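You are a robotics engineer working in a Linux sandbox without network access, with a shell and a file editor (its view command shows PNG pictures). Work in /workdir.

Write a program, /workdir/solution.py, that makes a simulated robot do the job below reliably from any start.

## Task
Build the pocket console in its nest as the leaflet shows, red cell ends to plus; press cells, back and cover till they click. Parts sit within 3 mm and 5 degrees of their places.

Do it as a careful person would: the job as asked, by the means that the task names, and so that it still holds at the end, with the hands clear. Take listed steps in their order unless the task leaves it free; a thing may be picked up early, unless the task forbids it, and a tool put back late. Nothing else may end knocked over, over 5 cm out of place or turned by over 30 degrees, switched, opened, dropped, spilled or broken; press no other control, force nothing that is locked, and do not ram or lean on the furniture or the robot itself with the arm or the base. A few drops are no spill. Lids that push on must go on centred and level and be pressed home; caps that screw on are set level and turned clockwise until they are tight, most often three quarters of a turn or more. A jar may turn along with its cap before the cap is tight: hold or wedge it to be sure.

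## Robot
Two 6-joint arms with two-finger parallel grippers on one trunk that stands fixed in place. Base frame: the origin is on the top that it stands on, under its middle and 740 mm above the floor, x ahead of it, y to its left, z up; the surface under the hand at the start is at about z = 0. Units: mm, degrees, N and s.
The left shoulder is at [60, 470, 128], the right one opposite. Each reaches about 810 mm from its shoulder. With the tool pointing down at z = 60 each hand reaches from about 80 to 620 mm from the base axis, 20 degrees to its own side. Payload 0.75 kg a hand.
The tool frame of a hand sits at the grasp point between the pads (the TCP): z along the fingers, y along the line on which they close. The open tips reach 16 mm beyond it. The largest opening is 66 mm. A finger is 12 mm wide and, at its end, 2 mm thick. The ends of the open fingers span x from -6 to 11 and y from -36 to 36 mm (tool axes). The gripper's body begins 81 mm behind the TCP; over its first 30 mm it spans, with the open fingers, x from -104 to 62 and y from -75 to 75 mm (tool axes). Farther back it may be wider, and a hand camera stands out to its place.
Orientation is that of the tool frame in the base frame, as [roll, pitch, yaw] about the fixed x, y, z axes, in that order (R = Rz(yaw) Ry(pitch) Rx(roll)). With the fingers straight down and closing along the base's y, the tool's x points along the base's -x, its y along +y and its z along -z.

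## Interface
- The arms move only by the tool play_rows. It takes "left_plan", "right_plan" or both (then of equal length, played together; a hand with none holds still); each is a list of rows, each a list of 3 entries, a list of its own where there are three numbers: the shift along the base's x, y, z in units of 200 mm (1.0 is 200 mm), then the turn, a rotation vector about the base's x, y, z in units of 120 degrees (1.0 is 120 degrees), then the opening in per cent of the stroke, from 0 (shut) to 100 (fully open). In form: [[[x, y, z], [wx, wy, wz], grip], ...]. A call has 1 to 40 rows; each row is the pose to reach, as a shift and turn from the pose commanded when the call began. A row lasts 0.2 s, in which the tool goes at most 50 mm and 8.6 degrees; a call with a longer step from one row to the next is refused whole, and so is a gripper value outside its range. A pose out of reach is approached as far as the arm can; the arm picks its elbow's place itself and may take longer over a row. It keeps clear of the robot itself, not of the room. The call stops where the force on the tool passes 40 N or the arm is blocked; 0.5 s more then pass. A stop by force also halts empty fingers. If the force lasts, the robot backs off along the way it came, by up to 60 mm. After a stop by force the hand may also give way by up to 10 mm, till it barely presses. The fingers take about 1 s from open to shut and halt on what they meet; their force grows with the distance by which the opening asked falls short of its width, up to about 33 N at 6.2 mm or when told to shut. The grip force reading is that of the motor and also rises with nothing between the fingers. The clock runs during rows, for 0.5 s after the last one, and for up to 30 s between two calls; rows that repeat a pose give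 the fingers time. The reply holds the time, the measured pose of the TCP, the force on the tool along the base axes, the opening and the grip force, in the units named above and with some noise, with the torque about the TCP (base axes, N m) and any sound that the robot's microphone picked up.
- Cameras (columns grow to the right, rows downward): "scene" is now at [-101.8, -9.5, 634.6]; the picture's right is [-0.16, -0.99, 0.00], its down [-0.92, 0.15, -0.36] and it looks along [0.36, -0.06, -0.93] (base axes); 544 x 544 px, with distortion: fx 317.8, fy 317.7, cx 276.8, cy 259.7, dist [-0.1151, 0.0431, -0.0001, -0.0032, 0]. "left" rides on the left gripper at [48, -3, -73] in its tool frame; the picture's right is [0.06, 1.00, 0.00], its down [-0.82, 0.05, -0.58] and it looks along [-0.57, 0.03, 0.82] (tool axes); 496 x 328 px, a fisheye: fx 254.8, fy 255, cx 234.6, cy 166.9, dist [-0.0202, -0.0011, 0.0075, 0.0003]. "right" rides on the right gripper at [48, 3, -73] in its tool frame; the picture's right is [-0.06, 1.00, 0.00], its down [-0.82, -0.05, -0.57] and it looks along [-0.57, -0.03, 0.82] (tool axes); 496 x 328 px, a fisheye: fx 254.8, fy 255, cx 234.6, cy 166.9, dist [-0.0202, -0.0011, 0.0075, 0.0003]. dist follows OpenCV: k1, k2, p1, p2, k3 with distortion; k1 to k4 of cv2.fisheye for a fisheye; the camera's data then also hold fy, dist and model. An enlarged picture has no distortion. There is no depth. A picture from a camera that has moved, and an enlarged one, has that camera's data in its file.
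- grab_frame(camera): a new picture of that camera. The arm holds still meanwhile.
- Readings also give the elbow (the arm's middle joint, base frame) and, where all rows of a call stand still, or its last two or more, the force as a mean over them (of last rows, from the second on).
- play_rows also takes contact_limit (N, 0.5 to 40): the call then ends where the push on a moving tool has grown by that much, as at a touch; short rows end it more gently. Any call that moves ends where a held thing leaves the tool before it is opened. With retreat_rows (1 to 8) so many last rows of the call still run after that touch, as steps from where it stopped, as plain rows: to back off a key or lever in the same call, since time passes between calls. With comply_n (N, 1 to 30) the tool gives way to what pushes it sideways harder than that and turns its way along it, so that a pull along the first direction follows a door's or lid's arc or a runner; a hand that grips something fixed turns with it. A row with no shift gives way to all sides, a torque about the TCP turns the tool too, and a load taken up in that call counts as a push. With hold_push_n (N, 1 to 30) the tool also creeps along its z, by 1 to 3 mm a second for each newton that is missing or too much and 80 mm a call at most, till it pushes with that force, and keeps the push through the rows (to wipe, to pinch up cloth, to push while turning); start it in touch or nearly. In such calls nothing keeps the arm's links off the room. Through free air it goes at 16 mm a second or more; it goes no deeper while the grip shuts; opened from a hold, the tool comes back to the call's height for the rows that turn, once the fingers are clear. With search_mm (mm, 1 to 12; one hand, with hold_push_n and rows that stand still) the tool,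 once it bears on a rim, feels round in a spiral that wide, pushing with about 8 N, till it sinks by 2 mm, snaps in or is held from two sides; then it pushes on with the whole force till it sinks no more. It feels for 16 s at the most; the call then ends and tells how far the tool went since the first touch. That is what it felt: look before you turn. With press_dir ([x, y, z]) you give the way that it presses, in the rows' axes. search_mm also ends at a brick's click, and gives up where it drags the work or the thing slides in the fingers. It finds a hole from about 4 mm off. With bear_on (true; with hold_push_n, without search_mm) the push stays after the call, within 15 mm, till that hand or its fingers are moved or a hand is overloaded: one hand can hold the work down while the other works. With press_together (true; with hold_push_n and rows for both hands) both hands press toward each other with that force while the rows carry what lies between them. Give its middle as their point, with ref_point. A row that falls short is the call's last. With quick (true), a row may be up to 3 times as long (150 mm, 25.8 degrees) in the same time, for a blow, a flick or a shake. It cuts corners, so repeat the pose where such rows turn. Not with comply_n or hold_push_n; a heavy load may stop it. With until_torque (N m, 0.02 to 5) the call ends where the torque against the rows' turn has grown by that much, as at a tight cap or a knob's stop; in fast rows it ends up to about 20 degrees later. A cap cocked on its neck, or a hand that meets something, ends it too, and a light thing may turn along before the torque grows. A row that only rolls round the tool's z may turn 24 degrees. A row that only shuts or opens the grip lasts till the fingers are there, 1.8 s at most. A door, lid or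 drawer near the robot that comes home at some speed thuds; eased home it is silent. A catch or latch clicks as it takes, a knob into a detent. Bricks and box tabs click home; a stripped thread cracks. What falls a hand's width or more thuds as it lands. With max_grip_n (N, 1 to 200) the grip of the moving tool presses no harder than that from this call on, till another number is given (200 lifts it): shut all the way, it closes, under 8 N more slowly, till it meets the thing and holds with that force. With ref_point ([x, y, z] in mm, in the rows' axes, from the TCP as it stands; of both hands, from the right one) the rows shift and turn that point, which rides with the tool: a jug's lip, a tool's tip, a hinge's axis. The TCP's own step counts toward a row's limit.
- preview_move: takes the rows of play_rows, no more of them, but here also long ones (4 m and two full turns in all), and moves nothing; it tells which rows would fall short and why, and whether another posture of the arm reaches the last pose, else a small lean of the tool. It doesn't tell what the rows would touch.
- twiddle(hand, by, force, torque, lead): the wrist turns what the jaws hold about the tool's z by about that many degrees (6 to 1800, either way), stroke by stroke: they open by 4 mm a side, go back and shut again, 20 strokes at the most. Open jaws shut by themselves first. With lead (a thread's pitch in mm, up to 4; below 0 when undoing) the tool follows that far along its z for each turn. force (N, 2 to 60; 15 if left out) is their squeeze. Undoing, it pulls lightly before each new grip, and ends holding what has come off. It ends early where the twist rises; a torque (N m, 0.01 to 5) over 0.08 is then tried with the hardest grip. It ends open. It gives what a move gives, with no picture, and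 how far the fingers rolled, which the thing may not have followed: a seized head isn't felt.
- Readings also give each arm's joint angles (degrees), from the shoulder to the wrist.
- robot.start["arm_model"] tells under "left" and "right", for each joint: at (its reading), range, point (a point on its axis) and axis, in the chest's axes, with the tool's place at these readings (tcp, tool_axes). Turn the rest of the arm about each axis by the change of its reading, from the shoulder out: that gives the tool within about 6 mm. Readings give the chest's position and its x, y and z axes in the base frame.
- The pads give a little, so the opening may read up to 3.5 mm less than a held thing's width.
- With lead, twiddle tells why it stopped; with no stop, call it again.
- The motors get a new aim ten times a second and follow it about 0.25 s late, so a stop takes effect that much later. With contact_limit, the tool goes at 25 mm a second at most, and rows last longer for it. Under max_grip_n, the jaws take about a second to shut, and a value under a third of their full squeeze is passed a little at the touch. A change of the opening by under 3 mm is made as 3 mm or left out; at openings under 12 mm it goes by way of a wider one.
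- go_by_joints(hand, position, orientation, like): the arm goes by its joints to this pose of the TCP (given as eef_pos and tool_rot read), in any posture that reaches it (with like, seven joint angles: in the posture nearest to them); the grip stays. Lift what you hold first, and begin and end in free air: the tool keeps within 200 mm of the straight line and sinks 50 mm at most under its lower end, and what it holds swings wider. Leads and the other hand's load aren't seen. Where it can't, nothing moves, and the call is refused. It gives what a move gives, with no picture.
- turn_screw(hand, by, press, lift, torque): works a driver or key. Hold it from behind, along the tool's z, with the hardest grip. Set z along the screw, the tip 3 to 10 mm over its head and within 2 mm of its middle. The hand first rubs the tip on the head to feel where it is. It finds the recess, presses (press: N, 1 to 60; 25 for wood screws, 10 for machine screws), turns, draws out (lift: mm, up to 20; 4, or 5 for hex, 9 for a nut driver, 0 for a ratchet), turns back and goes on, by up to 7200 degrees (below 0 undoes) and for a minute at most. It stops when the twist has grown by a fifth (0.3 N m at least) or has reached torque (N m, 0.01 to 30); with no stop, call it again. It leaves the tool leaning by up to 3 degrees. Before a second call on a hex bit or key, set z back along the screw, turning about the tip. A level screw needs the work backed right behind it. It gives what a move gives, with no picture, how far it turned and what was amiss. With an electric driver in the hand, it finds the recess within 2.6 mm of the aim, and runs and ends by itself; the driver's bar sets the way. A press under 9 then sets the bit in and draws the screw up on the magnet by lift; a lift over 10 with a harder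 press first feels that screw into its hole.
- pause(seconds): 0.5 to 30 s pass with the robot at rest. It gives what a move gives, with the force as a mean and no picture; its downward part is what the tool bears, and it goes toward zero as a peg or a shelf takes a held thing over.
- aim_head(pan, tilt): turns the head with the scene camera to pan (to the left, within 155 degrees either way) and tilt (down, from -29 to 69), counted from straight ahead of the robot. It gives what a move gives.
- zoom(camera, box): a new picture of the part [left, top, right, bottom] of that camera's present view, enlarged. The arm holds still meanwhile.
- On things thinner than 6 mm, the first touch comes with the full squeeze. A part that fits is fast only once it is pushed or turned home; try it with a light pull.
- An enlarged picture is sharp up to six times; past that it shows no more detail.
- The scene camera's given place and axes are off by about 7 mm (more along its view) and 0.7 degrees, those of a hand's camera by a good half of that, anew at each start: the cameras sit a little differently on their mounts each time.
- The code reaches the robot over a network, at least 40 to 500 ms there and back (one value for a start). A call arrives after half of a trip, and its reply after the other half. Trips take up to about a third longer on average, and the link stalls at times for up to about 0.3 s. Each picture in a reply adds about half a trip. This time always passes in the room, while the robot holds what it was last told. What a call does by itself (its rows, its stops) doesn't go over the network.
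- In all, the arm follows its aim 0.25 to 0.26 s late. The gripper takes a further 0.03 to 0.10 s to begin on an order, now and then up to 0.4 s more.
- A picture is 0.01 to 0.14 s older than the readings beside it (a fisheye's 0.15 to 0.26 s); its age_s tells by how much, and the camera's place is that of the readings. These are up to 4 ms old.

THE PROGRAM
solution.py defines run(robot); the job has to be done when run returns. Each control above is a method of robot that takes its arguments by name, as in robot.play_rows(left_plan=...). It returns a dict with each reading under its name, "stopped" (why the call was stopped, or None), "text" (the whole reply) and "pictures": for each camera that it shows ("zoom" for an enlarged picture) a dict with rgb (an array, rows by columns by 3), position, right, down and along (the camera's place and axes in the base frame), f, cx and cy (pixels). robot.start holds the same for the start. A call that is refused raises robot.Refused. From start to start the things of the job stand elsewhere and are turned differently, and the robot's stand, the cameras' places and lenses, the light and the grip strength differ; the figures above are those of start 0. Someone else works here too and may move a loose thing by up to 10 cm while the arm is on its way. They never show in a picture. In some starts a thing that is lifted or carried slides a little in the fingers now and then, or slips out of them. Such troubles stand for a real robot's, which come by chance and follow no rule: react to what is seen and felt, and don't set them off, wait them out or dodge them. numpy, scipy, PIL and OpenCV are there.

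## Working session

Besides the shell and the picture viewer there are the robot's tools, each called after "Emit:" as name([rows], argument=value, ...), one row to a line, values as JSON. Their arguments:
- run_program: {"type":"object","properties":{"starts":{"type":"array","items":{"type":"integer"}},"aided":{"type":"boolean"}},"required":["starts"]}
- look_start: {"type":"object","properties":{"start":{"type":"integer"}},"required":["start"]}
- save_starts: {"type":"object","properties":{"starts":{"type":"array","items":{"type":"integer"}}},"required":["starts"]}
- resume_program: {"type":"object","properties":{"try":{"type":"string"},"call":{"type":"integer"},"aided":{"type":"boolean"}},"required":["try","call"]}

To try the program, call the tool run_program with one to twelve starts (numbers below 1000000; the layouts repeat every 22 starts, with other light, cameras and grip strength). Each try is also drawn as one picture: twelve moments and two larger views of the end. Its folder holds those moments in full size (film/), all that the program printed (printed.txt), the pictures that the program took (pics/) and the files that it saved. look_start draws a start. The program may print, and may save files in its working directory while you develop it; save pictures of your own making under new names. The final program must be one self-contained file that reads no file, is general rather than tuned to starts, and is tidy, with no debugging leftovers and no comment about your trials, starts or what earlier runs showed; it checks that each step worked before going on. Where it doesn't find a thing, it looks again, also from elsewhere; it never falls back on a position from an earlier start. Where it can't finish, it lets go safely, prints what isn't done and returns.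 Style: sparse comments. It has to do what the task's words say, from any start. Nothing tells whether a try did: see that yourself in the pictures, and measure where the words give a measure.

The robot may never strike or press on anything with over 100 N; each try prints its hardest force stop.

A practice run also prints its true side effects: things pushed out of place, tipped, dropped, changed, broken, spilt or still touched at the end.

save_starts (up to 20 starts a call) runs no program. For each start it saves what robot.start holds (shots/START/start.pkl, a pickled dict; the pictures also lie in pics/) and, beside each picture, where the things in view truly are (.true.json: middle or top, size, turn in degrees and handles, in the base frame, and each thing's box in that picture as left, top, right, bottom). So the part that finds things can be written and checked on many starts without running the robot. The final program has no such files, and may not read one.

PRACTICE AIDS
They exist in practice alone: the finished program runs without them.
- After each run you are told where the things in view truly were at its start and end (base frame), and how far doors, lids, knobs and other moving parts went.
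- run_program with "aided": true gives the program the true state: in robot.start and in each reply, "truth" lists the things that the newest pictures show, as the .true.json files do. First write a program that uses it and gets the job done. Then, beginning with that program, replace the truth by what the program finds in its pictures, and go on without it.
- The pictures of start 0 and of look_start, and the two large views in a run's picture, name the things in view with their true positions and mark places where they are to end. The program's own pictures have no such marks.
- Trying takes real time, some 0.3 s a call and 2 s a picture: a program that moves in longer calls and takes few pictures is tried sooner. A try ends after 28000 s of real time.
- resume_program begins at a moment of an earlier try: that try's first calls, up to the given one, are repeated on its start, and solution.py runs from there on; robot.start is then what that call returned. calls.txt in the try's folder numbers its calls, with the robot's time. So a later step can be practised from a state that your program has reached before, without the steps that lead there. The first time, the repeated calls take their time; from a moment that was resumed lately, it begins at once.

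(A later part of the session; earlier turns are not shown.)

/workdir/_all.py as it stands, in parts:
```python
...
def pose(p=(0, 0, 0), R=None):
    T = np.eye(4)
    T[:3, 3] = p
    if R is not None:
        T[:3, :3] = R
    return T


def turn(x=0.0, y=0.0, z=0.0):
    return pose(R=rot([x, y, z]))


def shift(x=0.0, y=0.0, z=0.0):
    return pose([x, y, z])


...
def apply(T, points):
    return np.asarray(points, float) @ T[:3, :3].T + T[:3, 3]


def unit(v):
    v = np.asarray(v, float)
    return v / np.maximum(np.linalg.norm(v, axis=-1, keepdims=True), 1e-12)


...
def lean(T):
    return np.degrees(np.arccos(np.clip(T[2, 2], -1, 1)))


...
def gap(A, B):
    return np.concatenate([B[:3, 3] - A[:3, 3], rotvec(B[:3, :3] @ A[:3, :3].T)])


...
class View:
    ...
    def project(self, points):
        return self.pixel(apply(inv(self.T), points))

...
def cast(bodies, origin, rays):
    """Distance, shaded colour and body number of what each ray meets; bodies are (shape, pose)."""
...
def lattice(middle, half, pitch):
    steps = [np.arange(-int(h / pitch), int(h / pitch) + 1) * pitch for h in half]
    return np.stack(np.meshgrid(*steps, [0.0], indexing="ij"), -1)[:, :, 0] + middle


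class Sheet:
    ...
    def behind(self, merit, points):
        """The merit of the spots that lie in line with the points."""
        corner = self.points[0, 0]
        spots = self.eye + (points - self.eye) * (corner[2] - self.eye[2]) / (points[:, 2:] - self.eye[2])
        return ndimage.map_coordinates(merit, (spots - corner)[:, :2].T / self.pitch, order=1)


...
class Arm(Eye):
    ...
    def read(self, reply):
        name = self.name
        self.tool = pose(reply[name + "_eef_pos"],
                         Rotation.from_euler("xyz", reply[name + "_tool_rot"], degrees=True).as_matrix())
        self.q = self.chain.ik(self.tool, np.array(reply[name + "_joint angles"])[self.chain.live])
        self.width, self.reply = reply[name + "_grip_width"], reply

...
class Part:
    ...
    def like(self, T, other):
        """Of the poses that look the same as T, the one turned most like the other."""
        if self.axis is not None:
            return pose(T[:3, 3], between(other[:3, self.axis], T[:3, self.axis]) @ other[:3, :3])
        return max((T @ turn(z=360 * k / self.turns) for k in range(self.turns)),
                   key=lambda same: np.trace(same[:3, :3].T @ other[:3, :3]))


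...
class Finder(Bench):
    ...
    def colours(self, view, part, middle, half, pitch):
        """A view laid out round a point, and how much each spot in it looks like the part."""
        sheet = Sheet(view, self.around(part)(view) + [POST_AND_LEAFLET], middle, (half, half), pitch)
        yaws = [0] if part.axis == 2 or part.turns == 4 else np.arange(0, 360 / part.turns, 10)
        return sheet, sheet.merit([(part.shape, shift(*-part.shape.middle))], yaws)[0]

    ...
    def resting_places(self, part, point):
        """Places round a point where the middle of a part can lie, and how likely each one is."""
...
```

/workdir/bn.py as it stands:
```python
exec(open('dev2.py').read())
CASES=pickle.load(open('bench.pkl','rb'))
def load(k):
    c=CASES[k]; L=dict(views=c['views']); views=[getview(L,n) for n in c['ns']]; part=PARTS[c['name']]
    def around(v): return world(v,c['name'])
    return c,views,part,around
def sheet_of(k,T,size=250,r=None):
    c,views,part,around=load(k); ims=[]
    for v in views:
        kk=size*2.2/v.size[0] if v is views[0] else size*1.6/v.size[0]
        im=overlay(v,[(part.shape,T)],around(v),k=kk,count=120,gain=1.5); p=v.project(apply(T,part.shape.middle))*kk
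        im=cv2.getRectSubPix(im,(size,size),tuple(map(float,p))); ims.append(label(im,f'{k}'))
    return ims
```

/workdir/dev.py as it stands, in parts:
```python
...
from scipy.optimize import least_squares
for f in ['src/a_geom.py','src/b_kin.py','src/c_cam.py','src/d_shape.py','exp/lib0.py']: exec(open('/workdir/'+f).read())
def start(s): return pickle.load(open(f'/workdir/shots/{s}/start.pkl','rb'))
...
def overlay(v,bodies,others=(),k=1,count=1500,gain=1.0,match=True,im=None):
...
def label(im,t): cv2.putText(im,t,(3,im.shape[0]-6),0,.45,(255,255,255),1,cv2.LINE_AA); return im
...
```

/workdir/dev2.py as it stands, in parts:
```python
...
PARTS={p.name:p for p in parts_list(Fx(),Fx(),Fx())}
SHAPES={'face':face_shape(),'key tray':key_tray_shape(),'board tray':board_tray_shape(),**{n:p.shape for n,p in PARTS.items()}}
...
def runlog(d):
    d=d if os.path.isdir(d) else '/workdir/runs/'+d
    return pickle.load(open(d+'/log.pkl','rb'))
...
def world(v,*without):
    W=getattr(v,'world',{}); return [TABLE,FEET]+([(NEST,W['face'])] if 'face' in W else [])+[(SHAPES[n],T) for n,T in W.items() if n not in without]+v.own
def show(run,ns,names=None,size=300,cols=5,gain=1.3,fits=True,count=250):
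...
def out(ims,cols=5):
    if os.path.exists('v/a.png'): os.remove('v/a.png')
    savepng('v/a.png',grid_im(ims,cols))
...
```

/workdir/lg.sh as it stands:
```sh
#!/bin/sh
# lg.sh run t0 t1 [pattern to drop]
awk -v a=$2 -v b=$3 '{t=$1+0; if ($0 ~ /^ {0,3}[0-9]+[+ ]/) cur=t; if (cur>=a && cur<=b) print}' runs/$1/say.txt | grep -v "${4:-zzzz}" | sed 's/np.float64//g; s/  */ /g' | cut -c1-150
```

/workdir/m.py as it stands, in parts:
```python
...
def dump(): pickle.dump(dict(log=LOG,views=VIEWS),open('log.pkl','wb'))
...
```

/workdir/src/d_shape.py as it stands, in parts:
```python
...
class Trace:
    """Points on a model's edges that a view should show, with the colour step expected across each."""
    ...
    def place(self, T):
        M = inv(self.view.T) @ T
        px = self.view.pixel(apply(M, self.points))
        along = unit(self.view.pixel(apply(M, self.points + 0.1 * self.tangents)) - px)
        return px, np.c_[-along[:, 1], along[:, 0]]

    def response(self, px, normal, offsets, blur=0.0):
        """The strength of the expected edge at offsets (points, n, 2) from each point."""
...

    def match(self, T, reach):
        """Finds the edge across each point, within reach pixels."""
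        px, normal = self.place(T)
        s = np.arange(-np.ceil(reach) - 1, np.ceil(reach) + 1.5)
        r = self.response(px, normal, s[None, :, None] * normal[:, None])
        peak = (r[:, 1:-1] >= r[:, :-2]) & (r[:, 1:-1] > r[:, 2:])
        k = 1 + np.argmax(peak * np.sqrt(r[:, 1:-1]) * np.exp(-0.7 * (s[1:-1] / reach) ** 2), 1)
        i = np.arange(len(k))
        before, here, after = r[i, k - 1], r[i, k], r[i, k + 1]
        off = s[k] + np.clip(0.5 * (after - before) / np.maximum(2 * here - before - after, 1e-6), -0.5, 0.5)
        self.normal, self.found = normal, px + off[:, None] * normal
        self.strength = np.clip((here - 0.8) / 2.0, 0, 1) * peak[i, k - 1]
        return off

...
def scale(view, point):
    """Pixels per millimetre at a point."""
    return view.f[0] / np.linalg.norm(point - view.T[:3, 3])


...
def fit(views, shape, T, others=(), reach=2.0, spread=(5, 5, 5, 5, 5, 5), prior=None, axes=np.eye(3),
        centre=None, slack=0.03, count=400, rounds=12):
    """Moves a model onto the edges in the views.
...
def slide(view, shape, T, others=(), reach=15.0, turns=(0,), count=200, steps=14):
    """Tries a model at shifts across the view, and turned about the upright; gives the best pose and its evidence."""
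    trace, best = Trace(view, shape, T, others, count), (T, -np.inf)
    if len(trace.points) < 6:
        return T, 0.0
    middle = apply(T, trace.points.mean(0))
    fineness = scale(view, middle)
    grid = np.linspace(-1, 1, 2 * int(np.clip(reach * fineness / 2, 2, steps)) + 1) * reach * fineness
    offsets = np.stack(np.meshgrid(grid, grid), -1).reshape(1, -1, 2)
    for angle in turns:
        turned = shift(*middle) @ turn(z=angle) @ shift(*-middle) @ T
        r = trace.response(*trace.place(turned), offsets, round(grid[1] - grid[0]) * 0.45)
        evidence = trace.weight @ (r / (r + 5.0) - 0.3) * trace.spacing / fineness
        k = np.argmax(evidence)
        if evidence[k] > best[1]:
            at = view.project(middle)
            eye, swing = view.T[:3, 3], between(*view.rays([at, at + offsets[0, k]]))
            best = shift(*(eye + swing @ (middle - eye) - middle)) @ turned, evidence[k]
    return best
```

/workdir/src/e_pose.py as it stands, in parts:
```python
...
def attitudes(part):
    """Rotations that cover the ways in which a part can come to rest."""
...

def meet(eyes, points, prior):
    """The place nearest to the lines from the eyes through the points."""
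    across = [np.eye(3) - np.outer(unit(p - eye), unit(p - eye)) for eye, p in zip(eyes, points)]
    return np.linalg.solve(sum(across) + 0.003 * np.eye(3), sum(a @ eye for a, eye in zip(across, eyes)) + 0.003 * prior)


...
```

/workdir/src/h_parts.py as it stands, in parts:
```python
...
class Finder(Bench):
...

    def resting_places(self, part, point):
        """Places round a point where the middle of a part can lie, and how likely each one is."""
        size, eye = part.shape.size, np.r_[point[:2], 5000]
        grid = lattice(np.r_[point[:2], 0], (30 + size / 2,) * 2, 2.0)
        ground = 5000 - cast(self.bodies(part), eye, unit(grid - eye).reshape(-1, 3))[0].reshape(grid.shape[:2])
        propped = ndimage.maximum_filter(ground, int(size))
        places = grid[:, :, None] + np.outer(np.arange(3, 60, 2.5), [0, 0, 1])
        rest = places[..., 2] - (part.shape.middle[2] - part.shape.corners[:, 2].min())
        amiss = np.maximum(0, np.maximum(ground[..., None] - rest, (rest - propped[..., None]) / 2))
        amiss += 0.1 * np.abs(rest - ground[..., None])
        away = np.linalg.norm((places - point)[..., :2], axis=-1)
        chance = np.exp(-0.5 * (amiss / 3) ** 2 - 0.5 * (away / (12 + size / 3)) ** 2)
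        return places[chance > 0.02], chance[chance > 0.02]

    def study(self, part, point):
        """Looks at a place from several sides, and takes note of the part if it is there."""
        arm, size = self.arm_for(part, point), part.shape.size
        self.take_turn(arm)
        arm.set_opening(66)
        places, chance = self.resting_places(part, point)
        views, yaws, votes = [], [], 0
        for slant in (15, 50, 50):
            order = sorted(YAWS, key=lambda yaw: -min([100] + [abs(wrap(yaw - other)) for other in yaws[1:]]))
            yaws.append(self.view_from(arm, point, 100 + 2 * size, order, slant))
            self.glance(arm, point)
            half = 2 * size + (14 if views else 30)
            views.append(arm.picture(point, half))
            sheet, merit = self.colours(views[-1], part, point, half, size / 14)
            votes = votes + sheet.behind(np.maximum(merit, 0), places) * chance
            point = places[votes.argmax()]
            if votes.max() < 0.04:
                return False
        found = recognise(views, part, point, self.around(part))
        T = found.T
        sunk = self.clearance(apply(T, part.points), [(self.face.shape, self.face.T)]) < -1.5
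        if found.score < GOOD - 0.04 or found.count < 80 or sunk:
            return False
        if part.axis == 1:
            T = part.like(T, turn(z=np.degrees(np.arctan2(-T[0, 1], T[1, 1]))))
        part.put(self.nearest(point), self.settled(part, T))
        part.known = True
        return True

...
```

View /workdir/v/a.png

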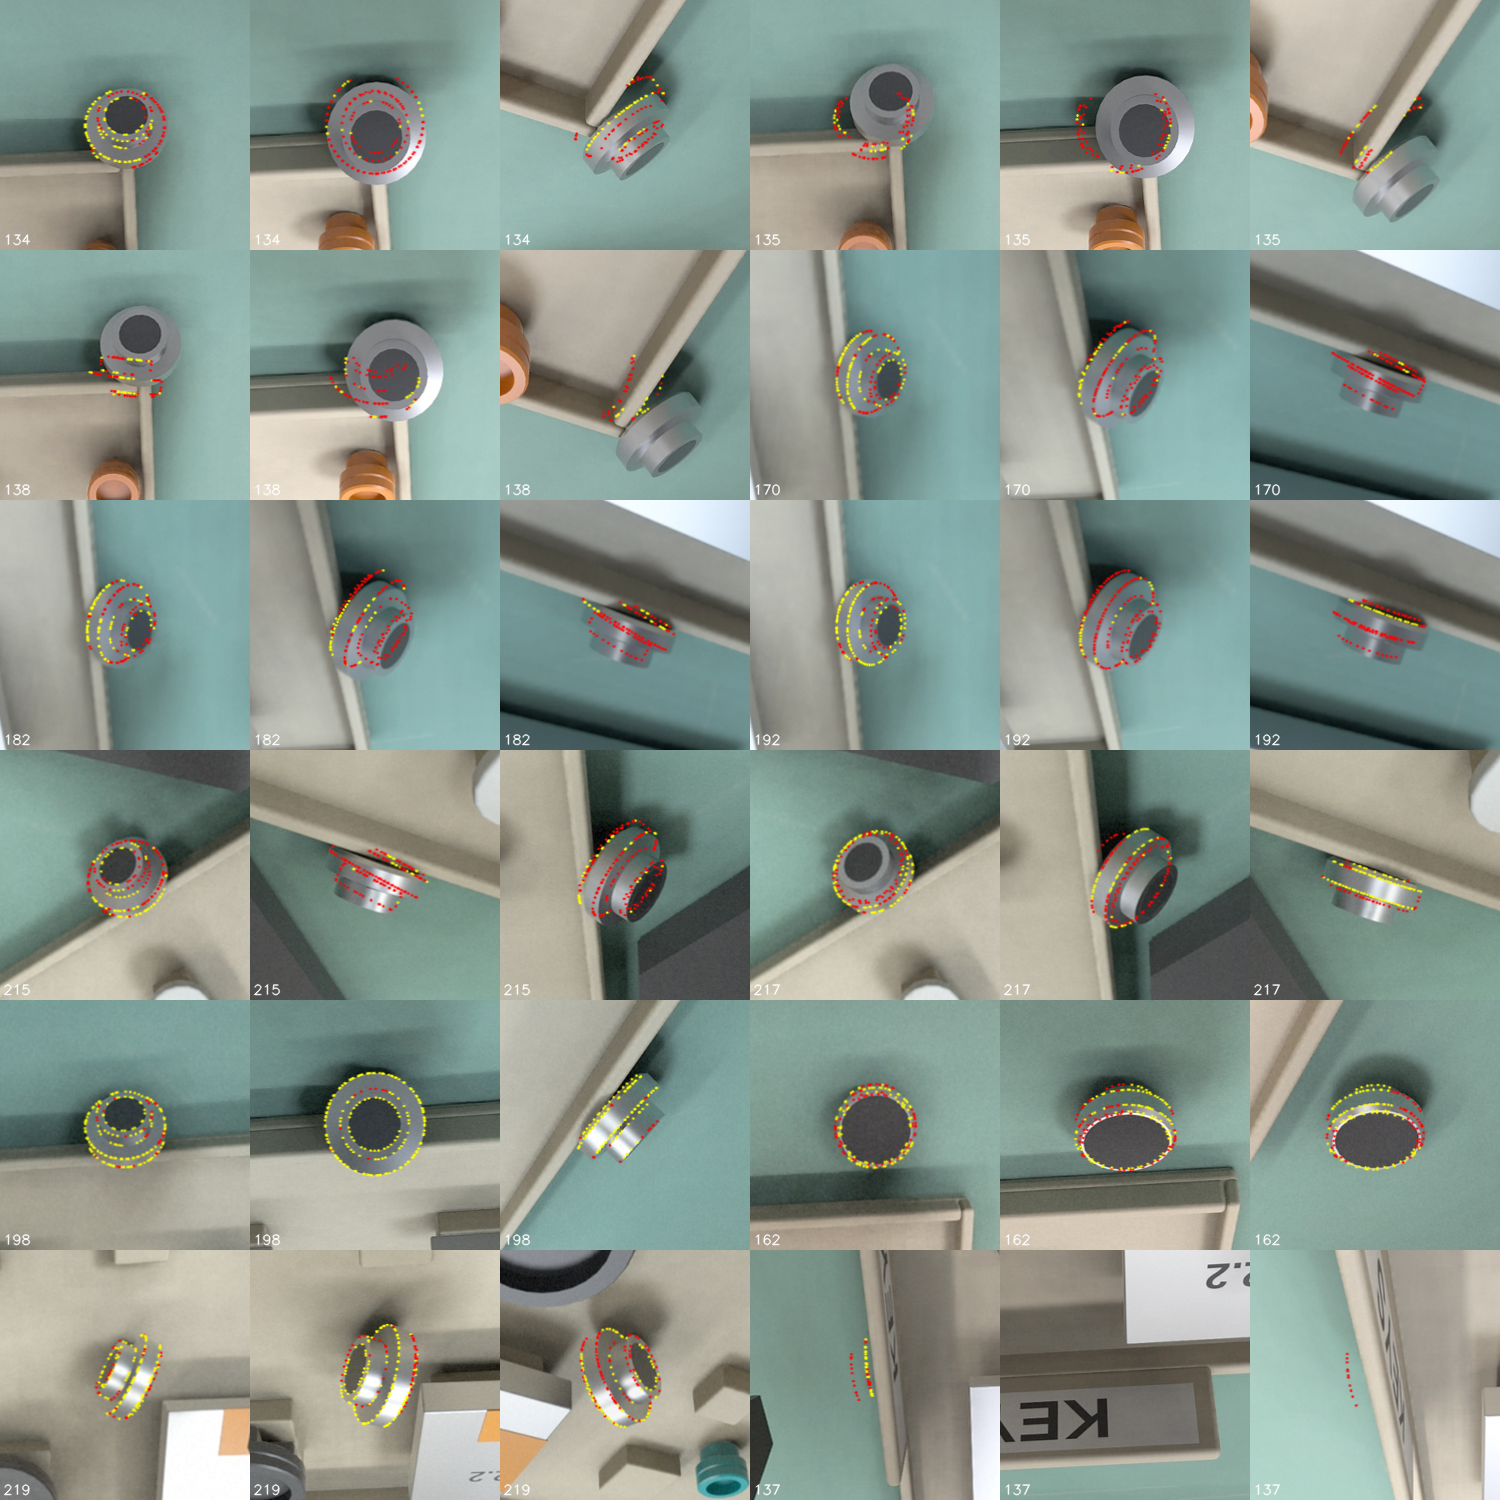

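```bash
cd /workdir && ./lg.sh 021_start11 148 176 | grep obs; ./lg.sh 021_start16 146 165 | grep obs; ./lg.sh 021_start9 120 147 | grep obs; cat > t.py <<'E'
exec(open('bn.py').read())
ims=[]
for k in [134,170]:
    c,views,part,around=load(k); L=runlog(c['run'])
    for v in views: ims.append(label(overlay(v,[(SHAPES['key tray'],v.world['key tray'])],world(v,'key tray'),k=500/v.size[0],count=600,gain=1.5),str(v.n)))
    ims+=show(L,[n-1 for n in c['ns']],size=500)
out(ims,3)
E
OMP_NUM_THREADS=1 python t.py
```

```text
 148 #50 obs scene face 0.74 355 [ 0.04 -0.09 0.27 0.29 0.37 0.17] [ 0.33 0.08 -0.92]
 148 #51 obs scene key tray 0.76 317 [ 0.01 0.12 -0.28 0.36 0.26 0.1 ] [ 0.28 -0.07 -0.67]
 148 #52 obs scene board tray 0.83 328 [-0.09 -0.07 -0.03 -0.69 -0.35 -0.19] [ 0.38 0.03 -0.71]
 156 #56 obs right key tray 0.76 219 [ 0.08 -0.11 -0.08 0.07 -0.22 0.01] [-0.06 -0.05 0.4 ]
 164 #58 obs right key tray 0.76 151 [ 0.37 -0.22 0.22 0.02 -0.02 -0.16] [-0.39 0.09 0.17]
 176 #60 obs right key tray 0.98 277 [-0.5 -0.06 0.32 -0.04 -0.01 0.07] [ 0.02 0.14 -0.14]
 146 #50 obs scene face 0.81 350 [-0.32 0.24 0.02 0.09 -0.35 0.08] [ 0.06 0.05 -0.1 ]
 146 #51 obs scene key tray 0.82 372 [ 0.21 -0.02 -0.02 0.34 -0.63 0.14] [-0.03 0.07 -0.12]
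 146 #52 obs scene board tray 0.87 315 [ 0.33 -0.25 -0.12 0.53 1.32 0.31] [-0.31 0.31 -0.01]
 152 #56 obs right key tray 0.88 189 [ 0.39 -0.01 0.15 -0.15 -0.3 -0.18] [-0.09 -0.02 -0.07]
 156 #58 obs right key tray 0.78 194 [-0.35 0.08 0.03 0.06 -0.27 0.03] [ 0.17 -0.05 -0.09]
 165 #60 obs right key tray 0.83 308 [ 0.29 -0.42 -0.04 0.06 0.09 0.07] [-0.04 0.2 -0.07]
 120 #50 obs scene face 0.79 353 [ 0.05 -0.01 -0.16 -0.03 0.25 0. ] [ 0.03 0.04 -0.11]
 120 #51 obs scene key tray 0.74 375 [ 0.1 -0.28 -0.57 0.06 -0. 0.06] [-0.08 0.24 0.39]
 120 #52 obs scene board tray 0.95 299 [-0.08 0.25 0.38 -0.04 -0.12 -0.02] [ 0.01 -0.01 0. ]
 125 #56 obs right key tray 0.78 238 [ 0.03 0.01 0.06 -0.15 -0.12 -0.09] [ 0.12 -0.06 -0.15]
 134 #58 obs right key tray 0.85 305 [ 0.07 0.34 0.12 -0.13 0. -0.08] [ 0.02 -0.27 -0.24]
 147 #60 obs right key tray 0.8 241 [ 0.24 -0.6 0.41 -0.12 -0.12 -0.01] [-0.24 0.2 -0.63]
```

View /workdir/v/a.png

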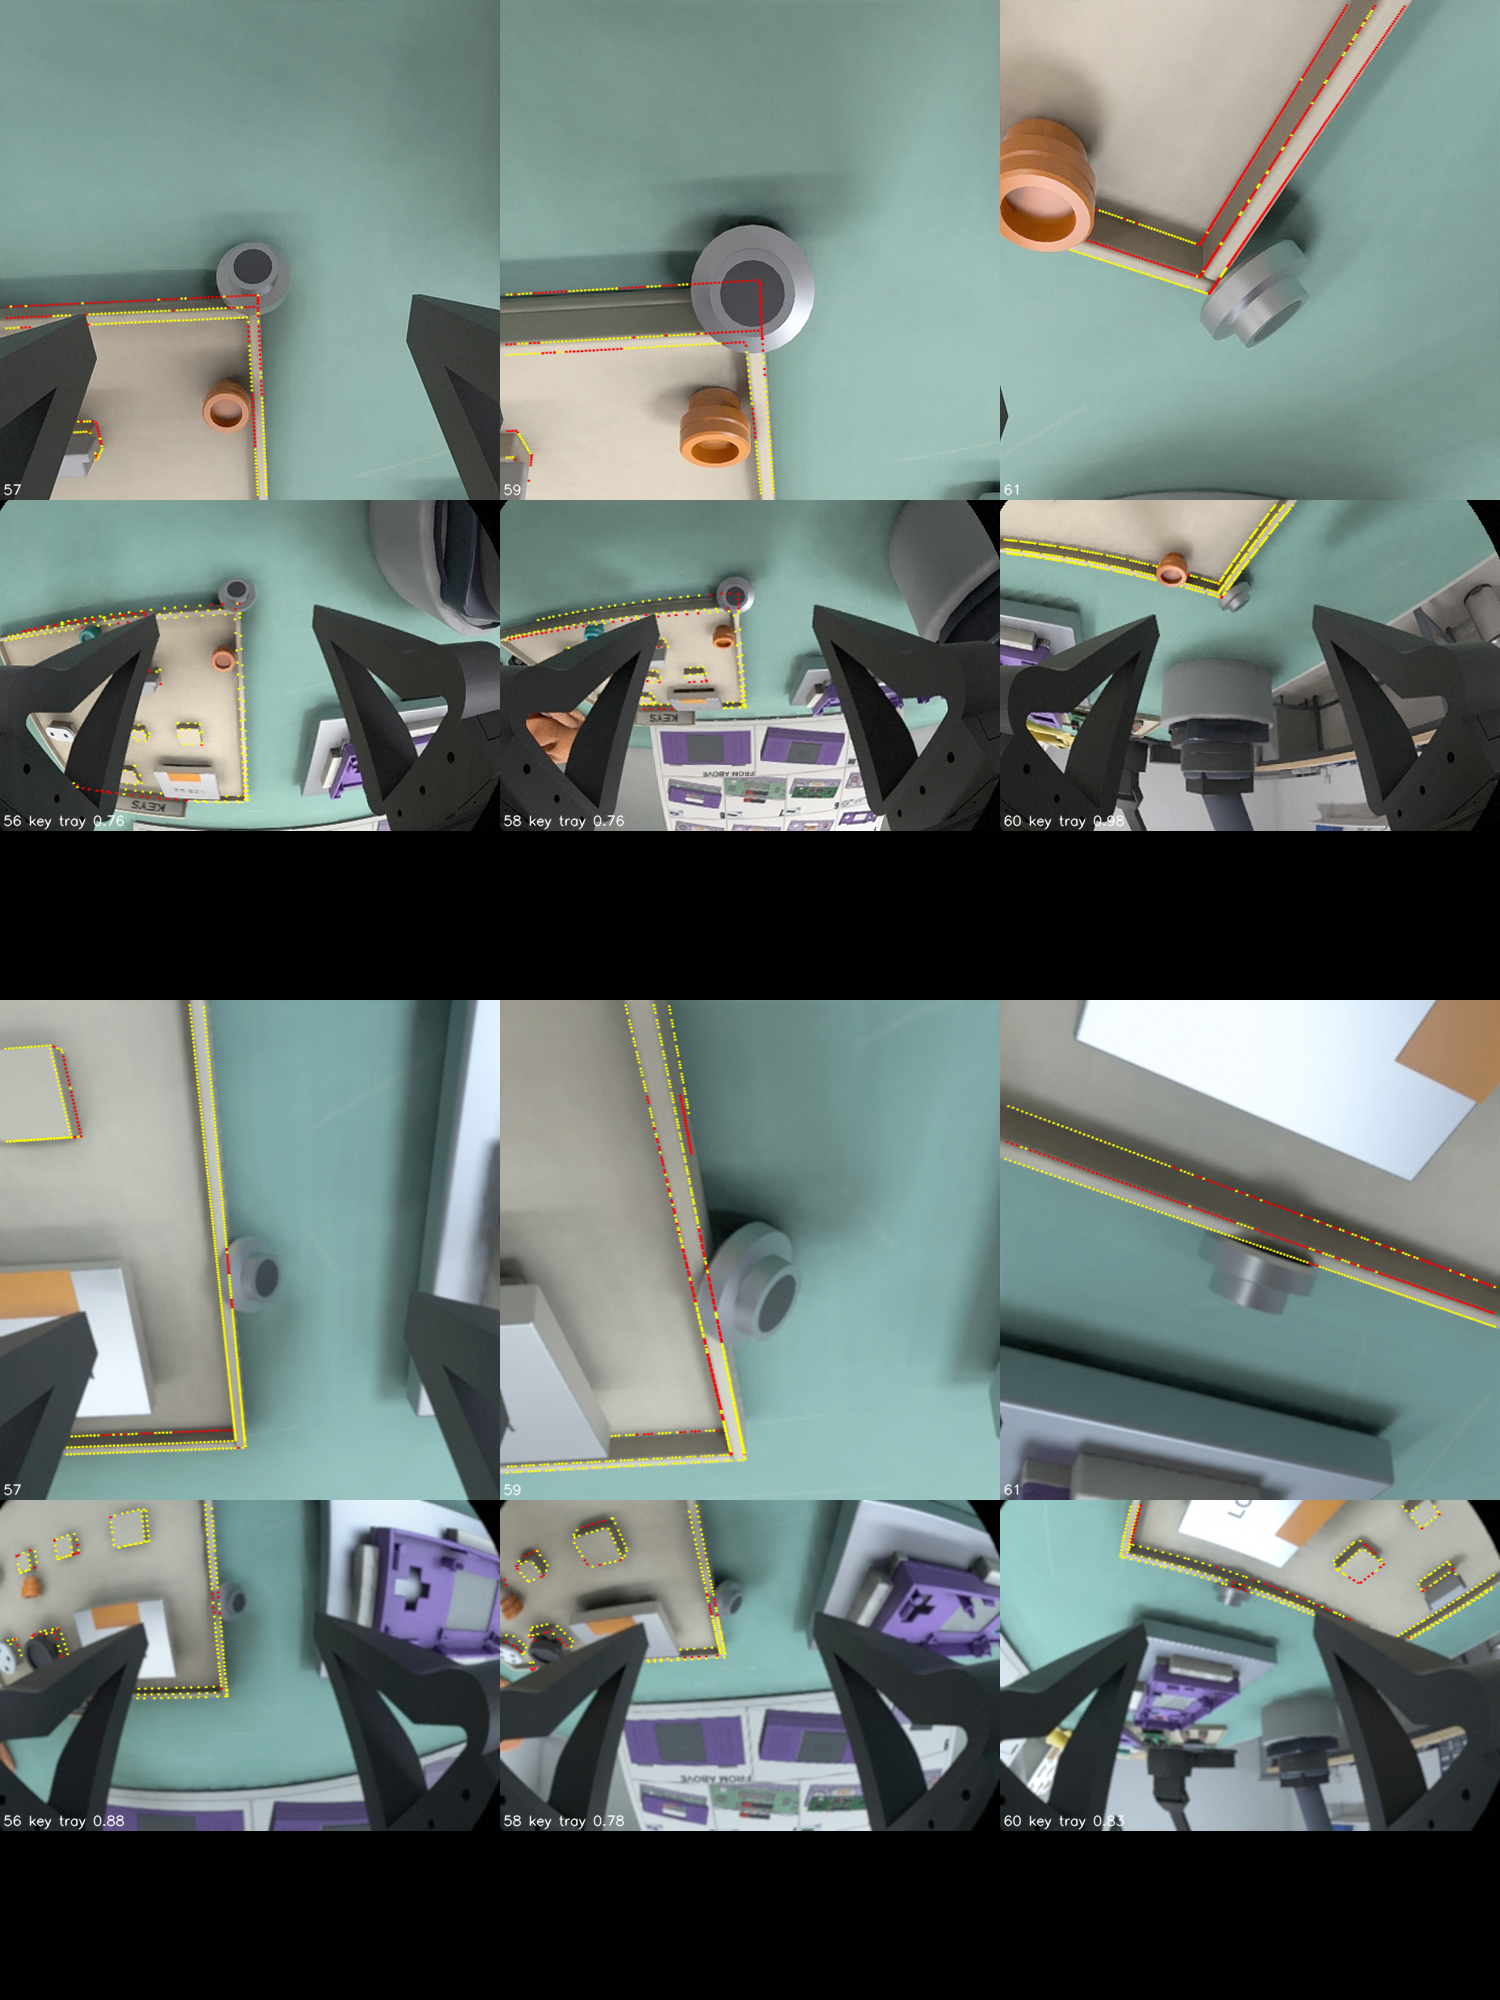

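```bash
cd /workdir && python - <<'E'
p='src/e_pose.py'; s=open(p).read()
old=s[s.index('def meet('):]
new='''def sweep(views, others, shape, point, turns, reach, pitch):
    """Tries a model turned in many ways at places all round a point; gives the best pose for each turn, best first."""
    steps = np.arange(-reach, reach + 0.01, pitch)
    places = point + np.array(list(product(steps, repeat=3)))
    evidence = np.zeros((len(turns), len(places)))
    for view, near in zip(views, others):
        fineness = scale(view, point)
        cell = round(0.8 * pitch * fineness)
        cells, which = np.unique(np.round((view.project(places) - view.project(point)) / cell), axis=0, return_inverse=True)
        for k, R in enumerate(turns):
            T = shift(*point) @ R @ shift(*-shape.middle)
            trace = Trace(view, shape, T, near, 60)
            if len(trace.points) > 5:
                evidence[k] += trace.evidence(T, cell * cells, 0.45 * cell, fineness)[which.ravel()]
    return [shift(*places[evidence[k].argmax()]) @ turns[k] @ shift(*-shape.middle) for k in np.argsort(-evidence.max(1))]


def recognise(views, part, point, around):
    """Finds a part's pose near a point, from views of several sides."""
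    shape, others, turns = part.shape, [around(view) for view in views], attitudes(part)

    def refine(T):
        return fit(views, shape, T, around, 0.1 * shape.size, (3, 3, 3, 12, 12, 12), slack=0.15, count=120)

    for reach, pitch, stride in ((7.0, 1.4, 3), (3.2, 0.8, 1)):
        ranked = sweep(views, others, shape, point, turns[::stride], reach, pitch)
        point = np.median([apply(T, shape.middle) for T in ranked[:3]], 0)
    tried = []
    for T in ranked:
        if len(tried) < 8 and all(np.linalg.norm(gap(other, part.like(T, other))[3:]) > 20 for other in tried):
            tried.append(T)
    best = max(map(refine, tried), key=lambda found: found.evidence)
    if part.turns == 4:
        best = max([best] + [refine(best.T @ turn(z=spin)) for spin in range(10, 90, 10)], key=lambda found: found.evidence)
    return best
'''
open(p,'w').write(s.replace(old,new))
p='src/d_shape.py'; s=open(p).read()
s=s.replace('''    def match(self, T, reach):''','''    def evidence(self, T, offsets, blur, fineness):
        """How much the picture speaks for the model when that is moved by each of the offsets."""
        r = self.response(*self.place(T), offsets[None], blur)
        return self.weight @ (r / (r + 5.0) - 0.3) * self.spacing / fineness

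    def match(self, T, reach):''')
s=s.replace('''    offsets = np.stack(np.meshgrid(grid, grid), -1).reshape(1, -1, 2)''','''    offsets = np.array(list(product(grid, grid)))''')
s=s.replace('''        r = trace.response(*trace.place(turned), offsets, round(grid[1] - grid[0]) * 0.45)
        evidence = trace.weight @ (r / (r + 5.0) - 0.3) * trace.spacing / fineness
''','''        evidence = trace.evidence(turned, offsets, round(grid[1] - grid[0]) * 0.45, fineness)
''').replace('at + offsets[0, k]','at + offsets[k]')
open(p,'w').write(s)
E
cat > t.py <<'E'
exec(open('bn.py').read())
ims=[]
for k in [134,135,138,148,170,182,192,215,216,217,40,162,219,137]:
    c,views,part,around=load(k); t=time.time()
    r=recognise(views,part,apply(c['old'][0],[0,0,4]),around); print(k,c['truth']['centre'],c['truth']['tilt'],apply(r.T,[0,0,4]).round(1),round(lean(r.T)),round(r.score,2),round(r.count),round(r.evidence,1),round(time.time()-t,1)); ims+=sheet_of(k,r.T,200)
out(ims,6)
E
OMP_NUM_THREADS=1 python t.py
```

```text
134 [43.0, -121.0, 9.0] 43 [  41.  -121.     8.9] 44 0.89 517 253.5 4.1
135 [43.0, -121.0, 9.0] 43 [  43.2 -122.     5.7] 27 0.4 438 -22.8 3.9
138 [43.0, -121.0, 9.0] 43 [  49.2 -123.8   -1. ] 93 0.36 239 -30.1 3.7
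148 [43.0, -121.0, 9.0] 43 [  46.8 -124.4   -1. ] 78 0.31 213 -35.0 3.8
170 [178.0, -164.0, 9.0] 52 [ 167.1 -161.     9.1] 52 0.76 475 161.0 4.3
182 [178.0, -164.0, 9.0] 52 [ 167.1 -161.8    9.1] 52 0.76 479 160.0 4.0
192 [178.0, -164.0, 9.0] 52 [ 167.5 -161.9    9.1] 52 0.82 484 190.9 4.1
215 [132.0, -366.0, 9.0] 49 [ 127.9 -365.9    9.5] 49 0.8 496 191.8 3.9
216 [132.0, -366.0, 9.0] 49 [ 128.2 -366.     9.2] 48 0.79 489 185.7 3.8
217 [132.0, -366.0, 9.0] 49 [ 128.3 -365.9    9.2] 47 0.84 487 209.8 3.7
40 [178.0, -164.0, 9.0] 52 [ 168.8 -161.6    8.4] 52 0.61 483 86.3 4.1
162 [31.0, -193.0, 4.0] 180 [  27.4 -190.2    4.4] 180 0.85 479 250.4 3.6
219 [132.0, -366.0, 9.0] 49 [ 161.5 -249.5   13.3] 90 0.77 501 167.2 3.7
137 [43.0, -121.0, 9.0] 43 [ 231.6 -186.9    2.6] 93 0.37 85 -2.0 3.8
```

```bash
cd /workdir && cat >> bn.py <<'E'
class Fake(Builder):
    def __init__(self,v): self.v=v
    def bodies(self,*without): return world(self.v,*[p.name for p in without if p])[:-1]
def vote(k):
    c,views,part,around=load(k); b=Fake(views[0]); point=c['point']; size=part.shape.size
    places,chance=b.resting_places(part,point); votes=0
    for j,v in enumerate(views):
        half=2*size+(14 if j else 30); sheet,merit=b.colours(v,part,point,half,size/14); votes=votes+sheet.behind(np.maximum(merit,0),places)*chance; point=places[votes.argmax()]
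    return point,votes.max()
E
cat > t.py <<'E'
exec(open('bn.py').read())
R={}
for k in range(int(sys.argv[1]),len(CASES),2):
    c,views,part,around=load(k); t=time.time()
    if not hasattr(views[0],'world'): continue
    p,v=vote(k); r=recognise(views,part,p,around); m=part.shape.middle
    R[k]=(p,v,r.T,r.score,r.count,r.evidence)
pickle.dump(R,open(f'bres{sys.argv[1]}.pkl','wb'))
E
(OMP_NUM_THREADS=1 timeout 570 python t.py 0 & OMP_NUM_THREADS=1 timeout 570 python t.py 1; wait); cat > t2.py <<'E'
exec(open('bn.py').read())
R={**pickle.load(open('bres0.pkl','rb')),**pickle.load(open('bres1.pkl','rb'))}
neg=[]; pos=[]
for k in sorted(R):
    c=CASES[k]; p,v,T,score,count,ev=R[k]; part=PARTS[c['name']]; m=part.shape.middle; oT,os_=c['old']
    same=np.linalg.norm(apply(T,m)-apply(oT,m))<1.5 and abs(lean(T)-lean(oT))<6
    if same and score>0.7: pos.append((score,ev/part.shape.size,v)); continue
    if score<0.52 and os_<0.58 and ev<40: neg.append((score,ev/part.shape.size,v)); continue
    print(k,c['run'][2:],c['name'][:7],'vote',p.round(),round(v,2),'new',apply(T,m).round(),round(lean(T)),round(score,2),round(count),round(ev),'old',apply(oT,m).round(),round(lean(oT)),round(os_,2),'tilt',c['truth'] and c['truth']['tilt'])
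print(len(pos),np.min(pos,0),len(neg),np.max(neg,0))
E
python t2.py | awk '{$1=$1};1'
```

```text
6 9_start5 far cel vote [141. -81. 20.] 0.73 new [140. -80. 19.] 12 0.52 214 15 old [155. -66. 16.] 89 0.73 tilt None
10 9_start8 left sh vote [ 104. -333. 8.] 1.36 new [ 104. -333. 8.] 178 0.82 213 57 old [ 106. -332. 9.] 1 0.77 tilt None
19 0_start0 cross k vote [ 146. -370. 13.] 1.4 new [ 147. -371. 9.] 16 0.79 226 115 old [ 148. -371. 6.] 8 0.53 tilt 15
21 0_start0 cross k vote [ 147. -370. 10.] 1.41 new [ 148. -371. 6.] 8 0.49 185 14 old [ 147. -371. 8.] 15 0.79 tilt 15
22 0_start0 cross k vote [ 146. -370. 10.] 1.4 new [ 147. -371. 6.] 7 0.5 199 16 old [ 146. -371. 8.] 16 0.78 tilt 15
38 0_start16 orange vote [ 144. -274. 8.] 1.68 new [ 143. -275. 10.] 72 0.64 298 38 old [ 143. -275. 10.] 73 0.8 tilt 71
40 0_start16 speaker vote [ 169. -161. 10.] 1.14 new [ 168. -161. 10.] 53 0.69 480 126 old [ 169. -162. 7.] 52 0.66 tilt 52
46 0_start16 orange vote [160. 30. 28.] 1.3 new [160. 29. 25.] 7 0.65 254 38 old [160. 29. 25.] 7 0.67 tilt 71
58 0_start3 teal ke vote [ 184. -157. 6.] 1.28 new [ 184. -159. 6.] 73 0.69 308 51 old [ 184. -159. 6.] 73 0.68 tilt 71
63 0_start3 oval pa vote [ 158. -118. 20.] 0.49 new [ 160. -113. 25.] 40 0.85 296 82 old [134. -63. 1.] 95 0.4 tilt None
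64 0_start3 oval pa vote [ 161. -120. 18.] 0.51 new [ 160. -113. 24.] 39 0.82 510 123 old [164. -99. 35.] 86 0.26 tilt None
65 0_start3 oval pa vote [ 169. -118. 18.] 0.55 new [ 161. -113. 24.] 39 0.82 412 100 old [ 148. -101. 36.] 96 0.29 tilt None
66 0_start3 oval pa vote [ 160. -119. 18.] 0.44 new [ 160. -113. 24.] 39 0.87 418 115 old [ 158. -105. 29.] 95 0.37 tilt None
68 0_start3 oval pa vote [ 158. -119. 20.] 0.54 new [ 160. -113. 24.] 39 0.83 503 122 old [ 167. -103. 40.] 83 0.27 tilt None
69 0_start3 oval pa vote [ 167. -120. 18.] 0.54 new [ 160. -113. 24.] 39 0.84 395 102 old [ 152. -105. 31.] 101 0.34 tilt None
70 0_start3 oval pa vote [ 156. -104. 28.] 0.5 new [ 160. -113. 24.] 40 0.92 308 96 old [130. -56. -14.] 0 0.0 tilt None
71 0_start3 oval pa vote [ 161. -120. 18.] 0.51 new [ 160. -113. 24.] 39 0.84 511 129 old [168. -94. 33.] 92 0.29 tilt None
74 0_start3 oval pa vote [156. 247. 20.] 0.19 new [157. 247. 19.] 92 0.37 204 -8 old [170. 216. 3.] 4 1.0 tilt None
76 0_start4 teal ke vote [ 198. -296. 10.] 0.94 new [ 198. -296. 11.] 73 0.62 310 34 old [ 198. -296. 11.] 72 0.65 tilt 71
113 1_start0 cross k vote [ 142. -372. 10.] 1.0 new [ 146. -372. 8.] 15 0.73 248 105 old [ 146. -372. 6.] 8 0.52 tilt 15
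117 1_start0 cross k vote [ 146. -371. 10.] 1.82 new [ 146. -371. 6.] 15 0.51 224 21 old [ 146. -371. 8.] 16 0.75 tilt 15
122 1_start0 cross k vote [ 146. -370. 10.] 1.77 new [ 146. -371. 7.] 15 0.54 227 36 old [ 146. -371. 8.] 16 0.78 tilt 15
134 1_start11 speaker vote [ 42. -121. 6.] 1.37 new [ 43. -121. 6.] 19 0.42 458 -16 old [ 43. -121. 7.] 44 0.63 tilt 43
137 1_start11 speaker vote [ 217. -203. 8.] 0.21 new [ 228. -212. 18.] 89 0.42 275 -15 old [ 228. -197. 7.] 83 0.61 tilt 43
157 1_start11 cross k vote [ 84. -317. 13.] 0.75 new [ 87. -316. 10.] 49 0.47 158 6 old [ 88. -317. 11.] 49 0.82 tilt 49
159 1_start11 round p vote [169. -84. 3.] 0.37 new [170. -92. 3.] 0 0.93 554 346 old [170. -92. 6.] 180 0.99 tilt None
167 1_start16 cross k vote [ 189. -275. 16.] 0.88 new [ 185. -275. 14.] 1 0.63 232 63 old [ 184. -275. 15.] 0 0.79 tilt 0
170 1_start16 speaker vote [ 167. -163. 10.] 1.12 new [ 167. -161. 9.] 52 0.79 475 174 old [ 167. -164. 6.] 129 0.58 tilt 52
182 1_start16 speaker vote [ 167. -164. 10.] 1.11 new [ 167. -162. 9.] 52 0.77 481 165 old [ 169. -163. 6.] 52 0.43 tilt 52
186 1_start16 speaker vote [ 172. -243. 8.] 0.33 new [ 181. -237. 3.] 123 0.88 85 14 old [ 174. -236. 8.] 56 0.49 tilt 52
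198 1_start2 speaker vote [ 50. -253. 6.] 1.05 new [ 53. -254. 6.] 135 0.4 473 -26 old [ 49. -254. 9.] 53 0.88 tilt 52
199 1_start2 cover vote [133. 101. 16.] 1.61 new [132. 110. 15.] 0 0.86 456 243 old [131. 106. 15.] 1 0.67 tilt None
215 1_start9 speaker vote [ 128. -365. 10.] 1.09 new [ 128. -366. 9.] 49 0.79 482 183 old [ 128. -365. 8.] 49 0.74 tilt 49
216 1_start9 speaker vote [ 127. -365. 10.] 1.08 new [ 128. -366. 9.] 47 0.67 487 122 old [ 128. -365. 7.] 47 0.78 tilt 49
217 1_start9 speaker vote [ 127. -365. 10.] 1.12 new [ 128. -366. 9.] 47 0.84 486 209 old [ 128. -363. 7.] 132 0.66 tilt 49
120 [0.74 3.69 0.14] 65 [0.52 2.46 1.37]
```

```bash
cd /workdir && python - <<'E'
p='src/e_pose.py'; s=open(p).read()
old=s[s.index('def sweep('):]
new='''class Relief:
    """The heights of the known bodies round a point, on which a part must rest."""

    def __init__(self, bodies, point, part):
        eye, self.part = np.r_[point[:2], 5000], part
        self.grid = lattice(np.r_[point[:2], 0], (36 + 1.5 * part.shape.size,) * 2, 1.0)
        self.height = 5000 - cast(bodies, eye, unit(self.grid - eye).reshape(-1, 3))[0].reshape(self.grid.shape[:2])
        self.limits = ndimage.minimum_filter(self.height, 4), ndimage.maximum_filter(self.height, 3)
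        self.points = part.points[::1 + len(part.points) // 150] - part.shape.middle

    def bearing(self, R, spots):
        """The least and greatest height of the part's middle over each spot, when it is turned by R."""
        points = apply(R, self.points)
        cells = np.round(spots[..., None, :2] + points[:, :2] - self.grid[0, 0, :2]).astype(int).clip(0, len(self.grid) - 1)
        return [(height[cells[..., 0], cells[..., 1]] - points[:, 2]).max(-1) for height in self.limits]

    def amiss(self, R, spots, heights):
        """How far the part would be sunk in; floating counts less, for it may lie on something unknown."""
        low, high = self.bearing(R, spots)
        return np.maximum(low - 0.4 - heights, 0) + 0.3 * np.clip(heights - high - 0.7, 0, 6)

    def places(self, point):
        """Places round a point where the part's middle can lie, and how likely each one is."""
        size = self.part.shape.size
        spots, heights = lattice(np.r_[point[:2], 0], (30 + size / 2,) * 2, 2.0)[:, :, None], np.arange(3, 60, 2.0)
        turns = [np.eye(4)] + [turn(z=way) @ turn(y=tilt) for way in range(0, 360, 60) for tilt in (350 / size, 700 / size)]
        amiss = np.min([self.amiss(R, spots, heights) for R in turns], 0)
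        away = np.linalg.norm((spots - point)[..., :2], axis=-1)
        chance = np.exp(-0.5 * (amiss / 1.2) ** 2 - 0.5 * (away / (12 + size / 3)) ** 2) * (amiss < 1.7)
        return (spots + np.outer(heights, [0, 0, 1]))[chance > 0.02], chance[chance > 0.02]


def sweep(views, others, relief, point, turns, reach, pitch):
    """Tries a part turned in many ways at places all round a point; gives the best pose for each turn, best first."""
    shape, steps = relief.part.shape, np.arange(-reach, reach + 0.01, pitch)
    places = point + np.stack(np.meshgrid(steps, steps, steps, indexing="ij"), -1)
    evidence = np.array([-2 * shape.size * relief.amiss(R, places[:, :, :1], places[..., 2]).ravel() for R in turns])
    places = places.reshape(-1, 3)
    for view, near in zip(views, others):
        fineness = scale(view, point)
        cell = max(1, round(0.8 * pitch * fineness))
        cells, which = np.unique(np.round((view.project(places) - view.project(point)) / cell), axis=0, return_inverse=True)
        for k, R in enumerate(turns):
            T = shift(*point) @ R @ shift(*-shape.middle)
            lift = np.clip(relief.bearing(R, point)[0] - point[2], 0, reach)
            trace = Trace(view, shape, shift(z=lift) @ T, near, 60)
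            if len(trace.points) > 5:
                evidence[k] += trace.evidence(T, cell * cells, 0.45 * cell, fineness)[which.ravel()]
    return [shift(*places[evidence[k].argmax()]) @ turns[k] @ shift(*-shape.middle) for k in np.argsort(-evidence.max(1))]


def recognise(views, relief, point, around):
    """Finds a part's pose near a point, from views of several sides."""
    part, others = relief.part, [around(view) for view in views]
    shape, turns = part.shape, attitudes(part)

    def refine(T):
        return fit(views, shape, T, around, 0.13 * shape.size, (3, 3, 3, 12, 12, 12), slack=0.15, count=120)

    def worth(found):
        middle = apply(found.T, shape.middle)
        return found.evidence - 3 * shape.size * relief.amiss(pose(R=found.T[:3, :3]), middle, middle[2])

    for reach, pitch, stride in ((7.0, 1.4, 2), (3.2, 0.8, 1)):
        ranked = sweep(views, others, relief, point, turns[::stride], reach, pitch)
        point = np.median([apply(T, shape.middle) for T in ranked[:3]], 0)
    tried = []
    for T in ranked:
        if len(tried) < 8 and all(np.linalg.norm(gap(other, part.like(T, other))[3:]) > 20 for other in tried):
            tried.append(T)
    best = max(map(refine, tried), key=worth)
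    if part.turns == 4:
        best = max([best] + [refine(best.T @ turn(z=spin)) for spin in range(10, 90, 10)], key=worth)
    return max(best, refine(best.T), key=worth)
'''
open(p,'w').write(s.replace(old,new))
p='src/h_parts.py'; s=open(p).read()
s=s.replace(s[s.index('    def resting_places('):s.index('    def study(')],'')
s=s.replace('''        places, chance = self.resting_places(part, point)
''','''        relief = Relief(self.bodies(part), point, part)
        places, chance = relief.places(point)
''').replace('recognise(views, part, point','recognise(views, relief, point')
open(p,'w').write(s)
p='bn.py'; s=open(p).read()
s=s.replace("places,chance=b.resting_places(part,point)","relief=Relief(b.bodies(part),point,part); places,chance=relief.places(point)").replace("return point,votes.max()","return point,votes.max(),relief")
open(p,'w').write(s)
E
cat > t.py <<'E'
exec(open('bn.py').read())
R={}; ks=[k for k in range(len(CASES)) if len(sys.argv)<3 or str(k) in sys.argv[2:]]
for k in ks[int(sys.argv[1])::2]:
    c,views,part,around=load(k); t=time.time()
    if not hasattr(views[0],'world'): continue
    p,v,relief=vote(k); t1=time.time(); r=recognise(views,relief,p,around); m=part.shape.middle
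    R[k]=(p,v,r.T,r.score,r.count,r.evidence)
    if len(sys.argv)>2: print(k,c['name'][:7],p.round(),apply(r.T,m).round(1),round(lean(r.T)),round(r.score,2),round(r.evidence),'old',apply(c['old'][0],m).round(),round(lean(c['old'][0])),round(c['old'][1],2),round(t1-t,1),round(time.time()-t1,1))
pickle.dump(R,open(f'bres{sys.argv[1]}.pkl','wb'))
E
K="6 10 19 21 22 38 40 46 58 76 113 117 122 134 135 138 148 157 159 167 186 198 199 216"; (OMP_NUM_THREADS=1 python t.py 0 $K & OMP_NUM_THREADS=1 python t.py 1 $K; wait) | sort -n
```

```text
6 far cel [141. -83.  19.] [140.1 -79.3  19.3] 23 0.35 -22 old [155. -66.  16.] 89 0.73 0.4 8.3
10 left sh [ 104. -333.   11.] [ 105.4 -332.3    8.9] 179 0.76 67 old [ 106. -332.    9.] 1 0.77 0.3 7.0
19 cross k [ 146. -370.   11.] [ 146.6 -370.6    8.7] 16 0.8 123 old [ 148. -371.    6.] 8 0.53 0.2 4.1
21 cross k [ 147. -370.   11.] [ 146.6 -370.8    8.3] 15 0.76 110 old [ 147. -371.    8.] 15 0.79 0.2 4.4
22 cross k [ 146. -370.   11.] [ 146.6 -370.7    8.2] 15 0.77 112 old [ 146. -371.    8.] 16 0.78 0.2 3.8
38 orange  [ 142. -274.   11.] [ 143.4 -274.6    9.7] 73 0.76 68 old [ 143. -275.   10.] 73 0.8 0.2 3.4
40 speaker [ 169. -161.   11.] [ 168.2 -161.3    9.7] 53 0.7 129 old [ 169. -162.    7.] 52 0.66 0.2 4.4
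46 orange  [160.  30.  29.] [160.   29.2  25.2] 7 0.65 39 old [160.  29.  25.] 7 0.67 0.3 5.0
58 teal ke [ 184. -157.    7.] [ 183.6 -158.8    6.2] 73 0.66 36 old [ 184. -159.    6.] 73 0.68 0.2 3.6
76 teal ke [ 198. -296.   11.] [ 198.2 -295.5   10.7] 72 0.65 37 old [ 198. -296.   11.] 72 0.65 0.2 4.2
113 cross k [ 142. -374.    9.] [ 145.7 -372.     7.6] 15 0.73 103 old [ 146. -372.    6.] 8 0.52 0.2 4.2
117 cross k [ 146. -373.    9.] [ 146.2 -371.7    6. ] 6 0.5 19 old [ 146. -371.    8.] 16 0.75 0.2 4.2
122 cross k [ 146. -372.    9.] [ 145.8 -371.     6.7] 15 0.55 38 old [ 146. -371.    8.] 16 0.78 0.2 4.2
134 speaker [  40. -121.    7.] [  41.  -121.     8.9] 43 0.88 248 old [  43. -121.    7.] 44 0.63 0.2 4.3
135 speaker [  40. -121.    7.] [  40.9 -121.7    8.8] 43 0.89 254 old [  45. -123.    5.] 49 0.39 0.2 4.7
138 speaker [  40. -123.    9.] [  41.2 -121.9    8.5] 42 0.88 256 old [  47. -123.    3.] 59 0.4 0.2 4.7
148 speaker [  40. -122.    9.] [  40.6 -121.6    8.6] 41 0.87 249 old [  47. -124.    3.] 107 0.37 0.2 4.3
157 cross k [  84. -317.   13.] [  87.6 -316.9   11.3] 49 0.8 98 old [  88. -317.   11.] 49 0.82 0.2 4.2
159 round p [169. -90.   5.] [169.7 -92.2   3.3] 0 0.92 342 old [170. -92.   6.] 180 0.99 0.2 4.6
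167 cross k [ 187. -275.   17.] [ 185.  -274.9   14.9] 0 0.64 70 old [ 184. -275.   15.] 0 0.79 0.2 4.4
186 speaker [ 178. -247.   13.] [ 178.4 -244.7   12. ] 88 0.2 -110 old [ 174. -236.    8.] 56 0.49 0.2 4.9
198 speaker [  48. -253.    9.] [  49.5 -253.9    9.5] 53 0.9 231 old [  49. -254.    9.] 53 0.88 0.2 4.4
199 cover [133. 101.  17.] [131.6 109.9  14.6] 0 0.86 260 old [131. 106.  15.] 1 0.67 0.3 2.1
216 speaker [ 129. -367.    9.] [ 128.  -366.     9.1] 48 0.85 211 old [ 128. -365.    7.] 47 0.78 0.2 4.4
```

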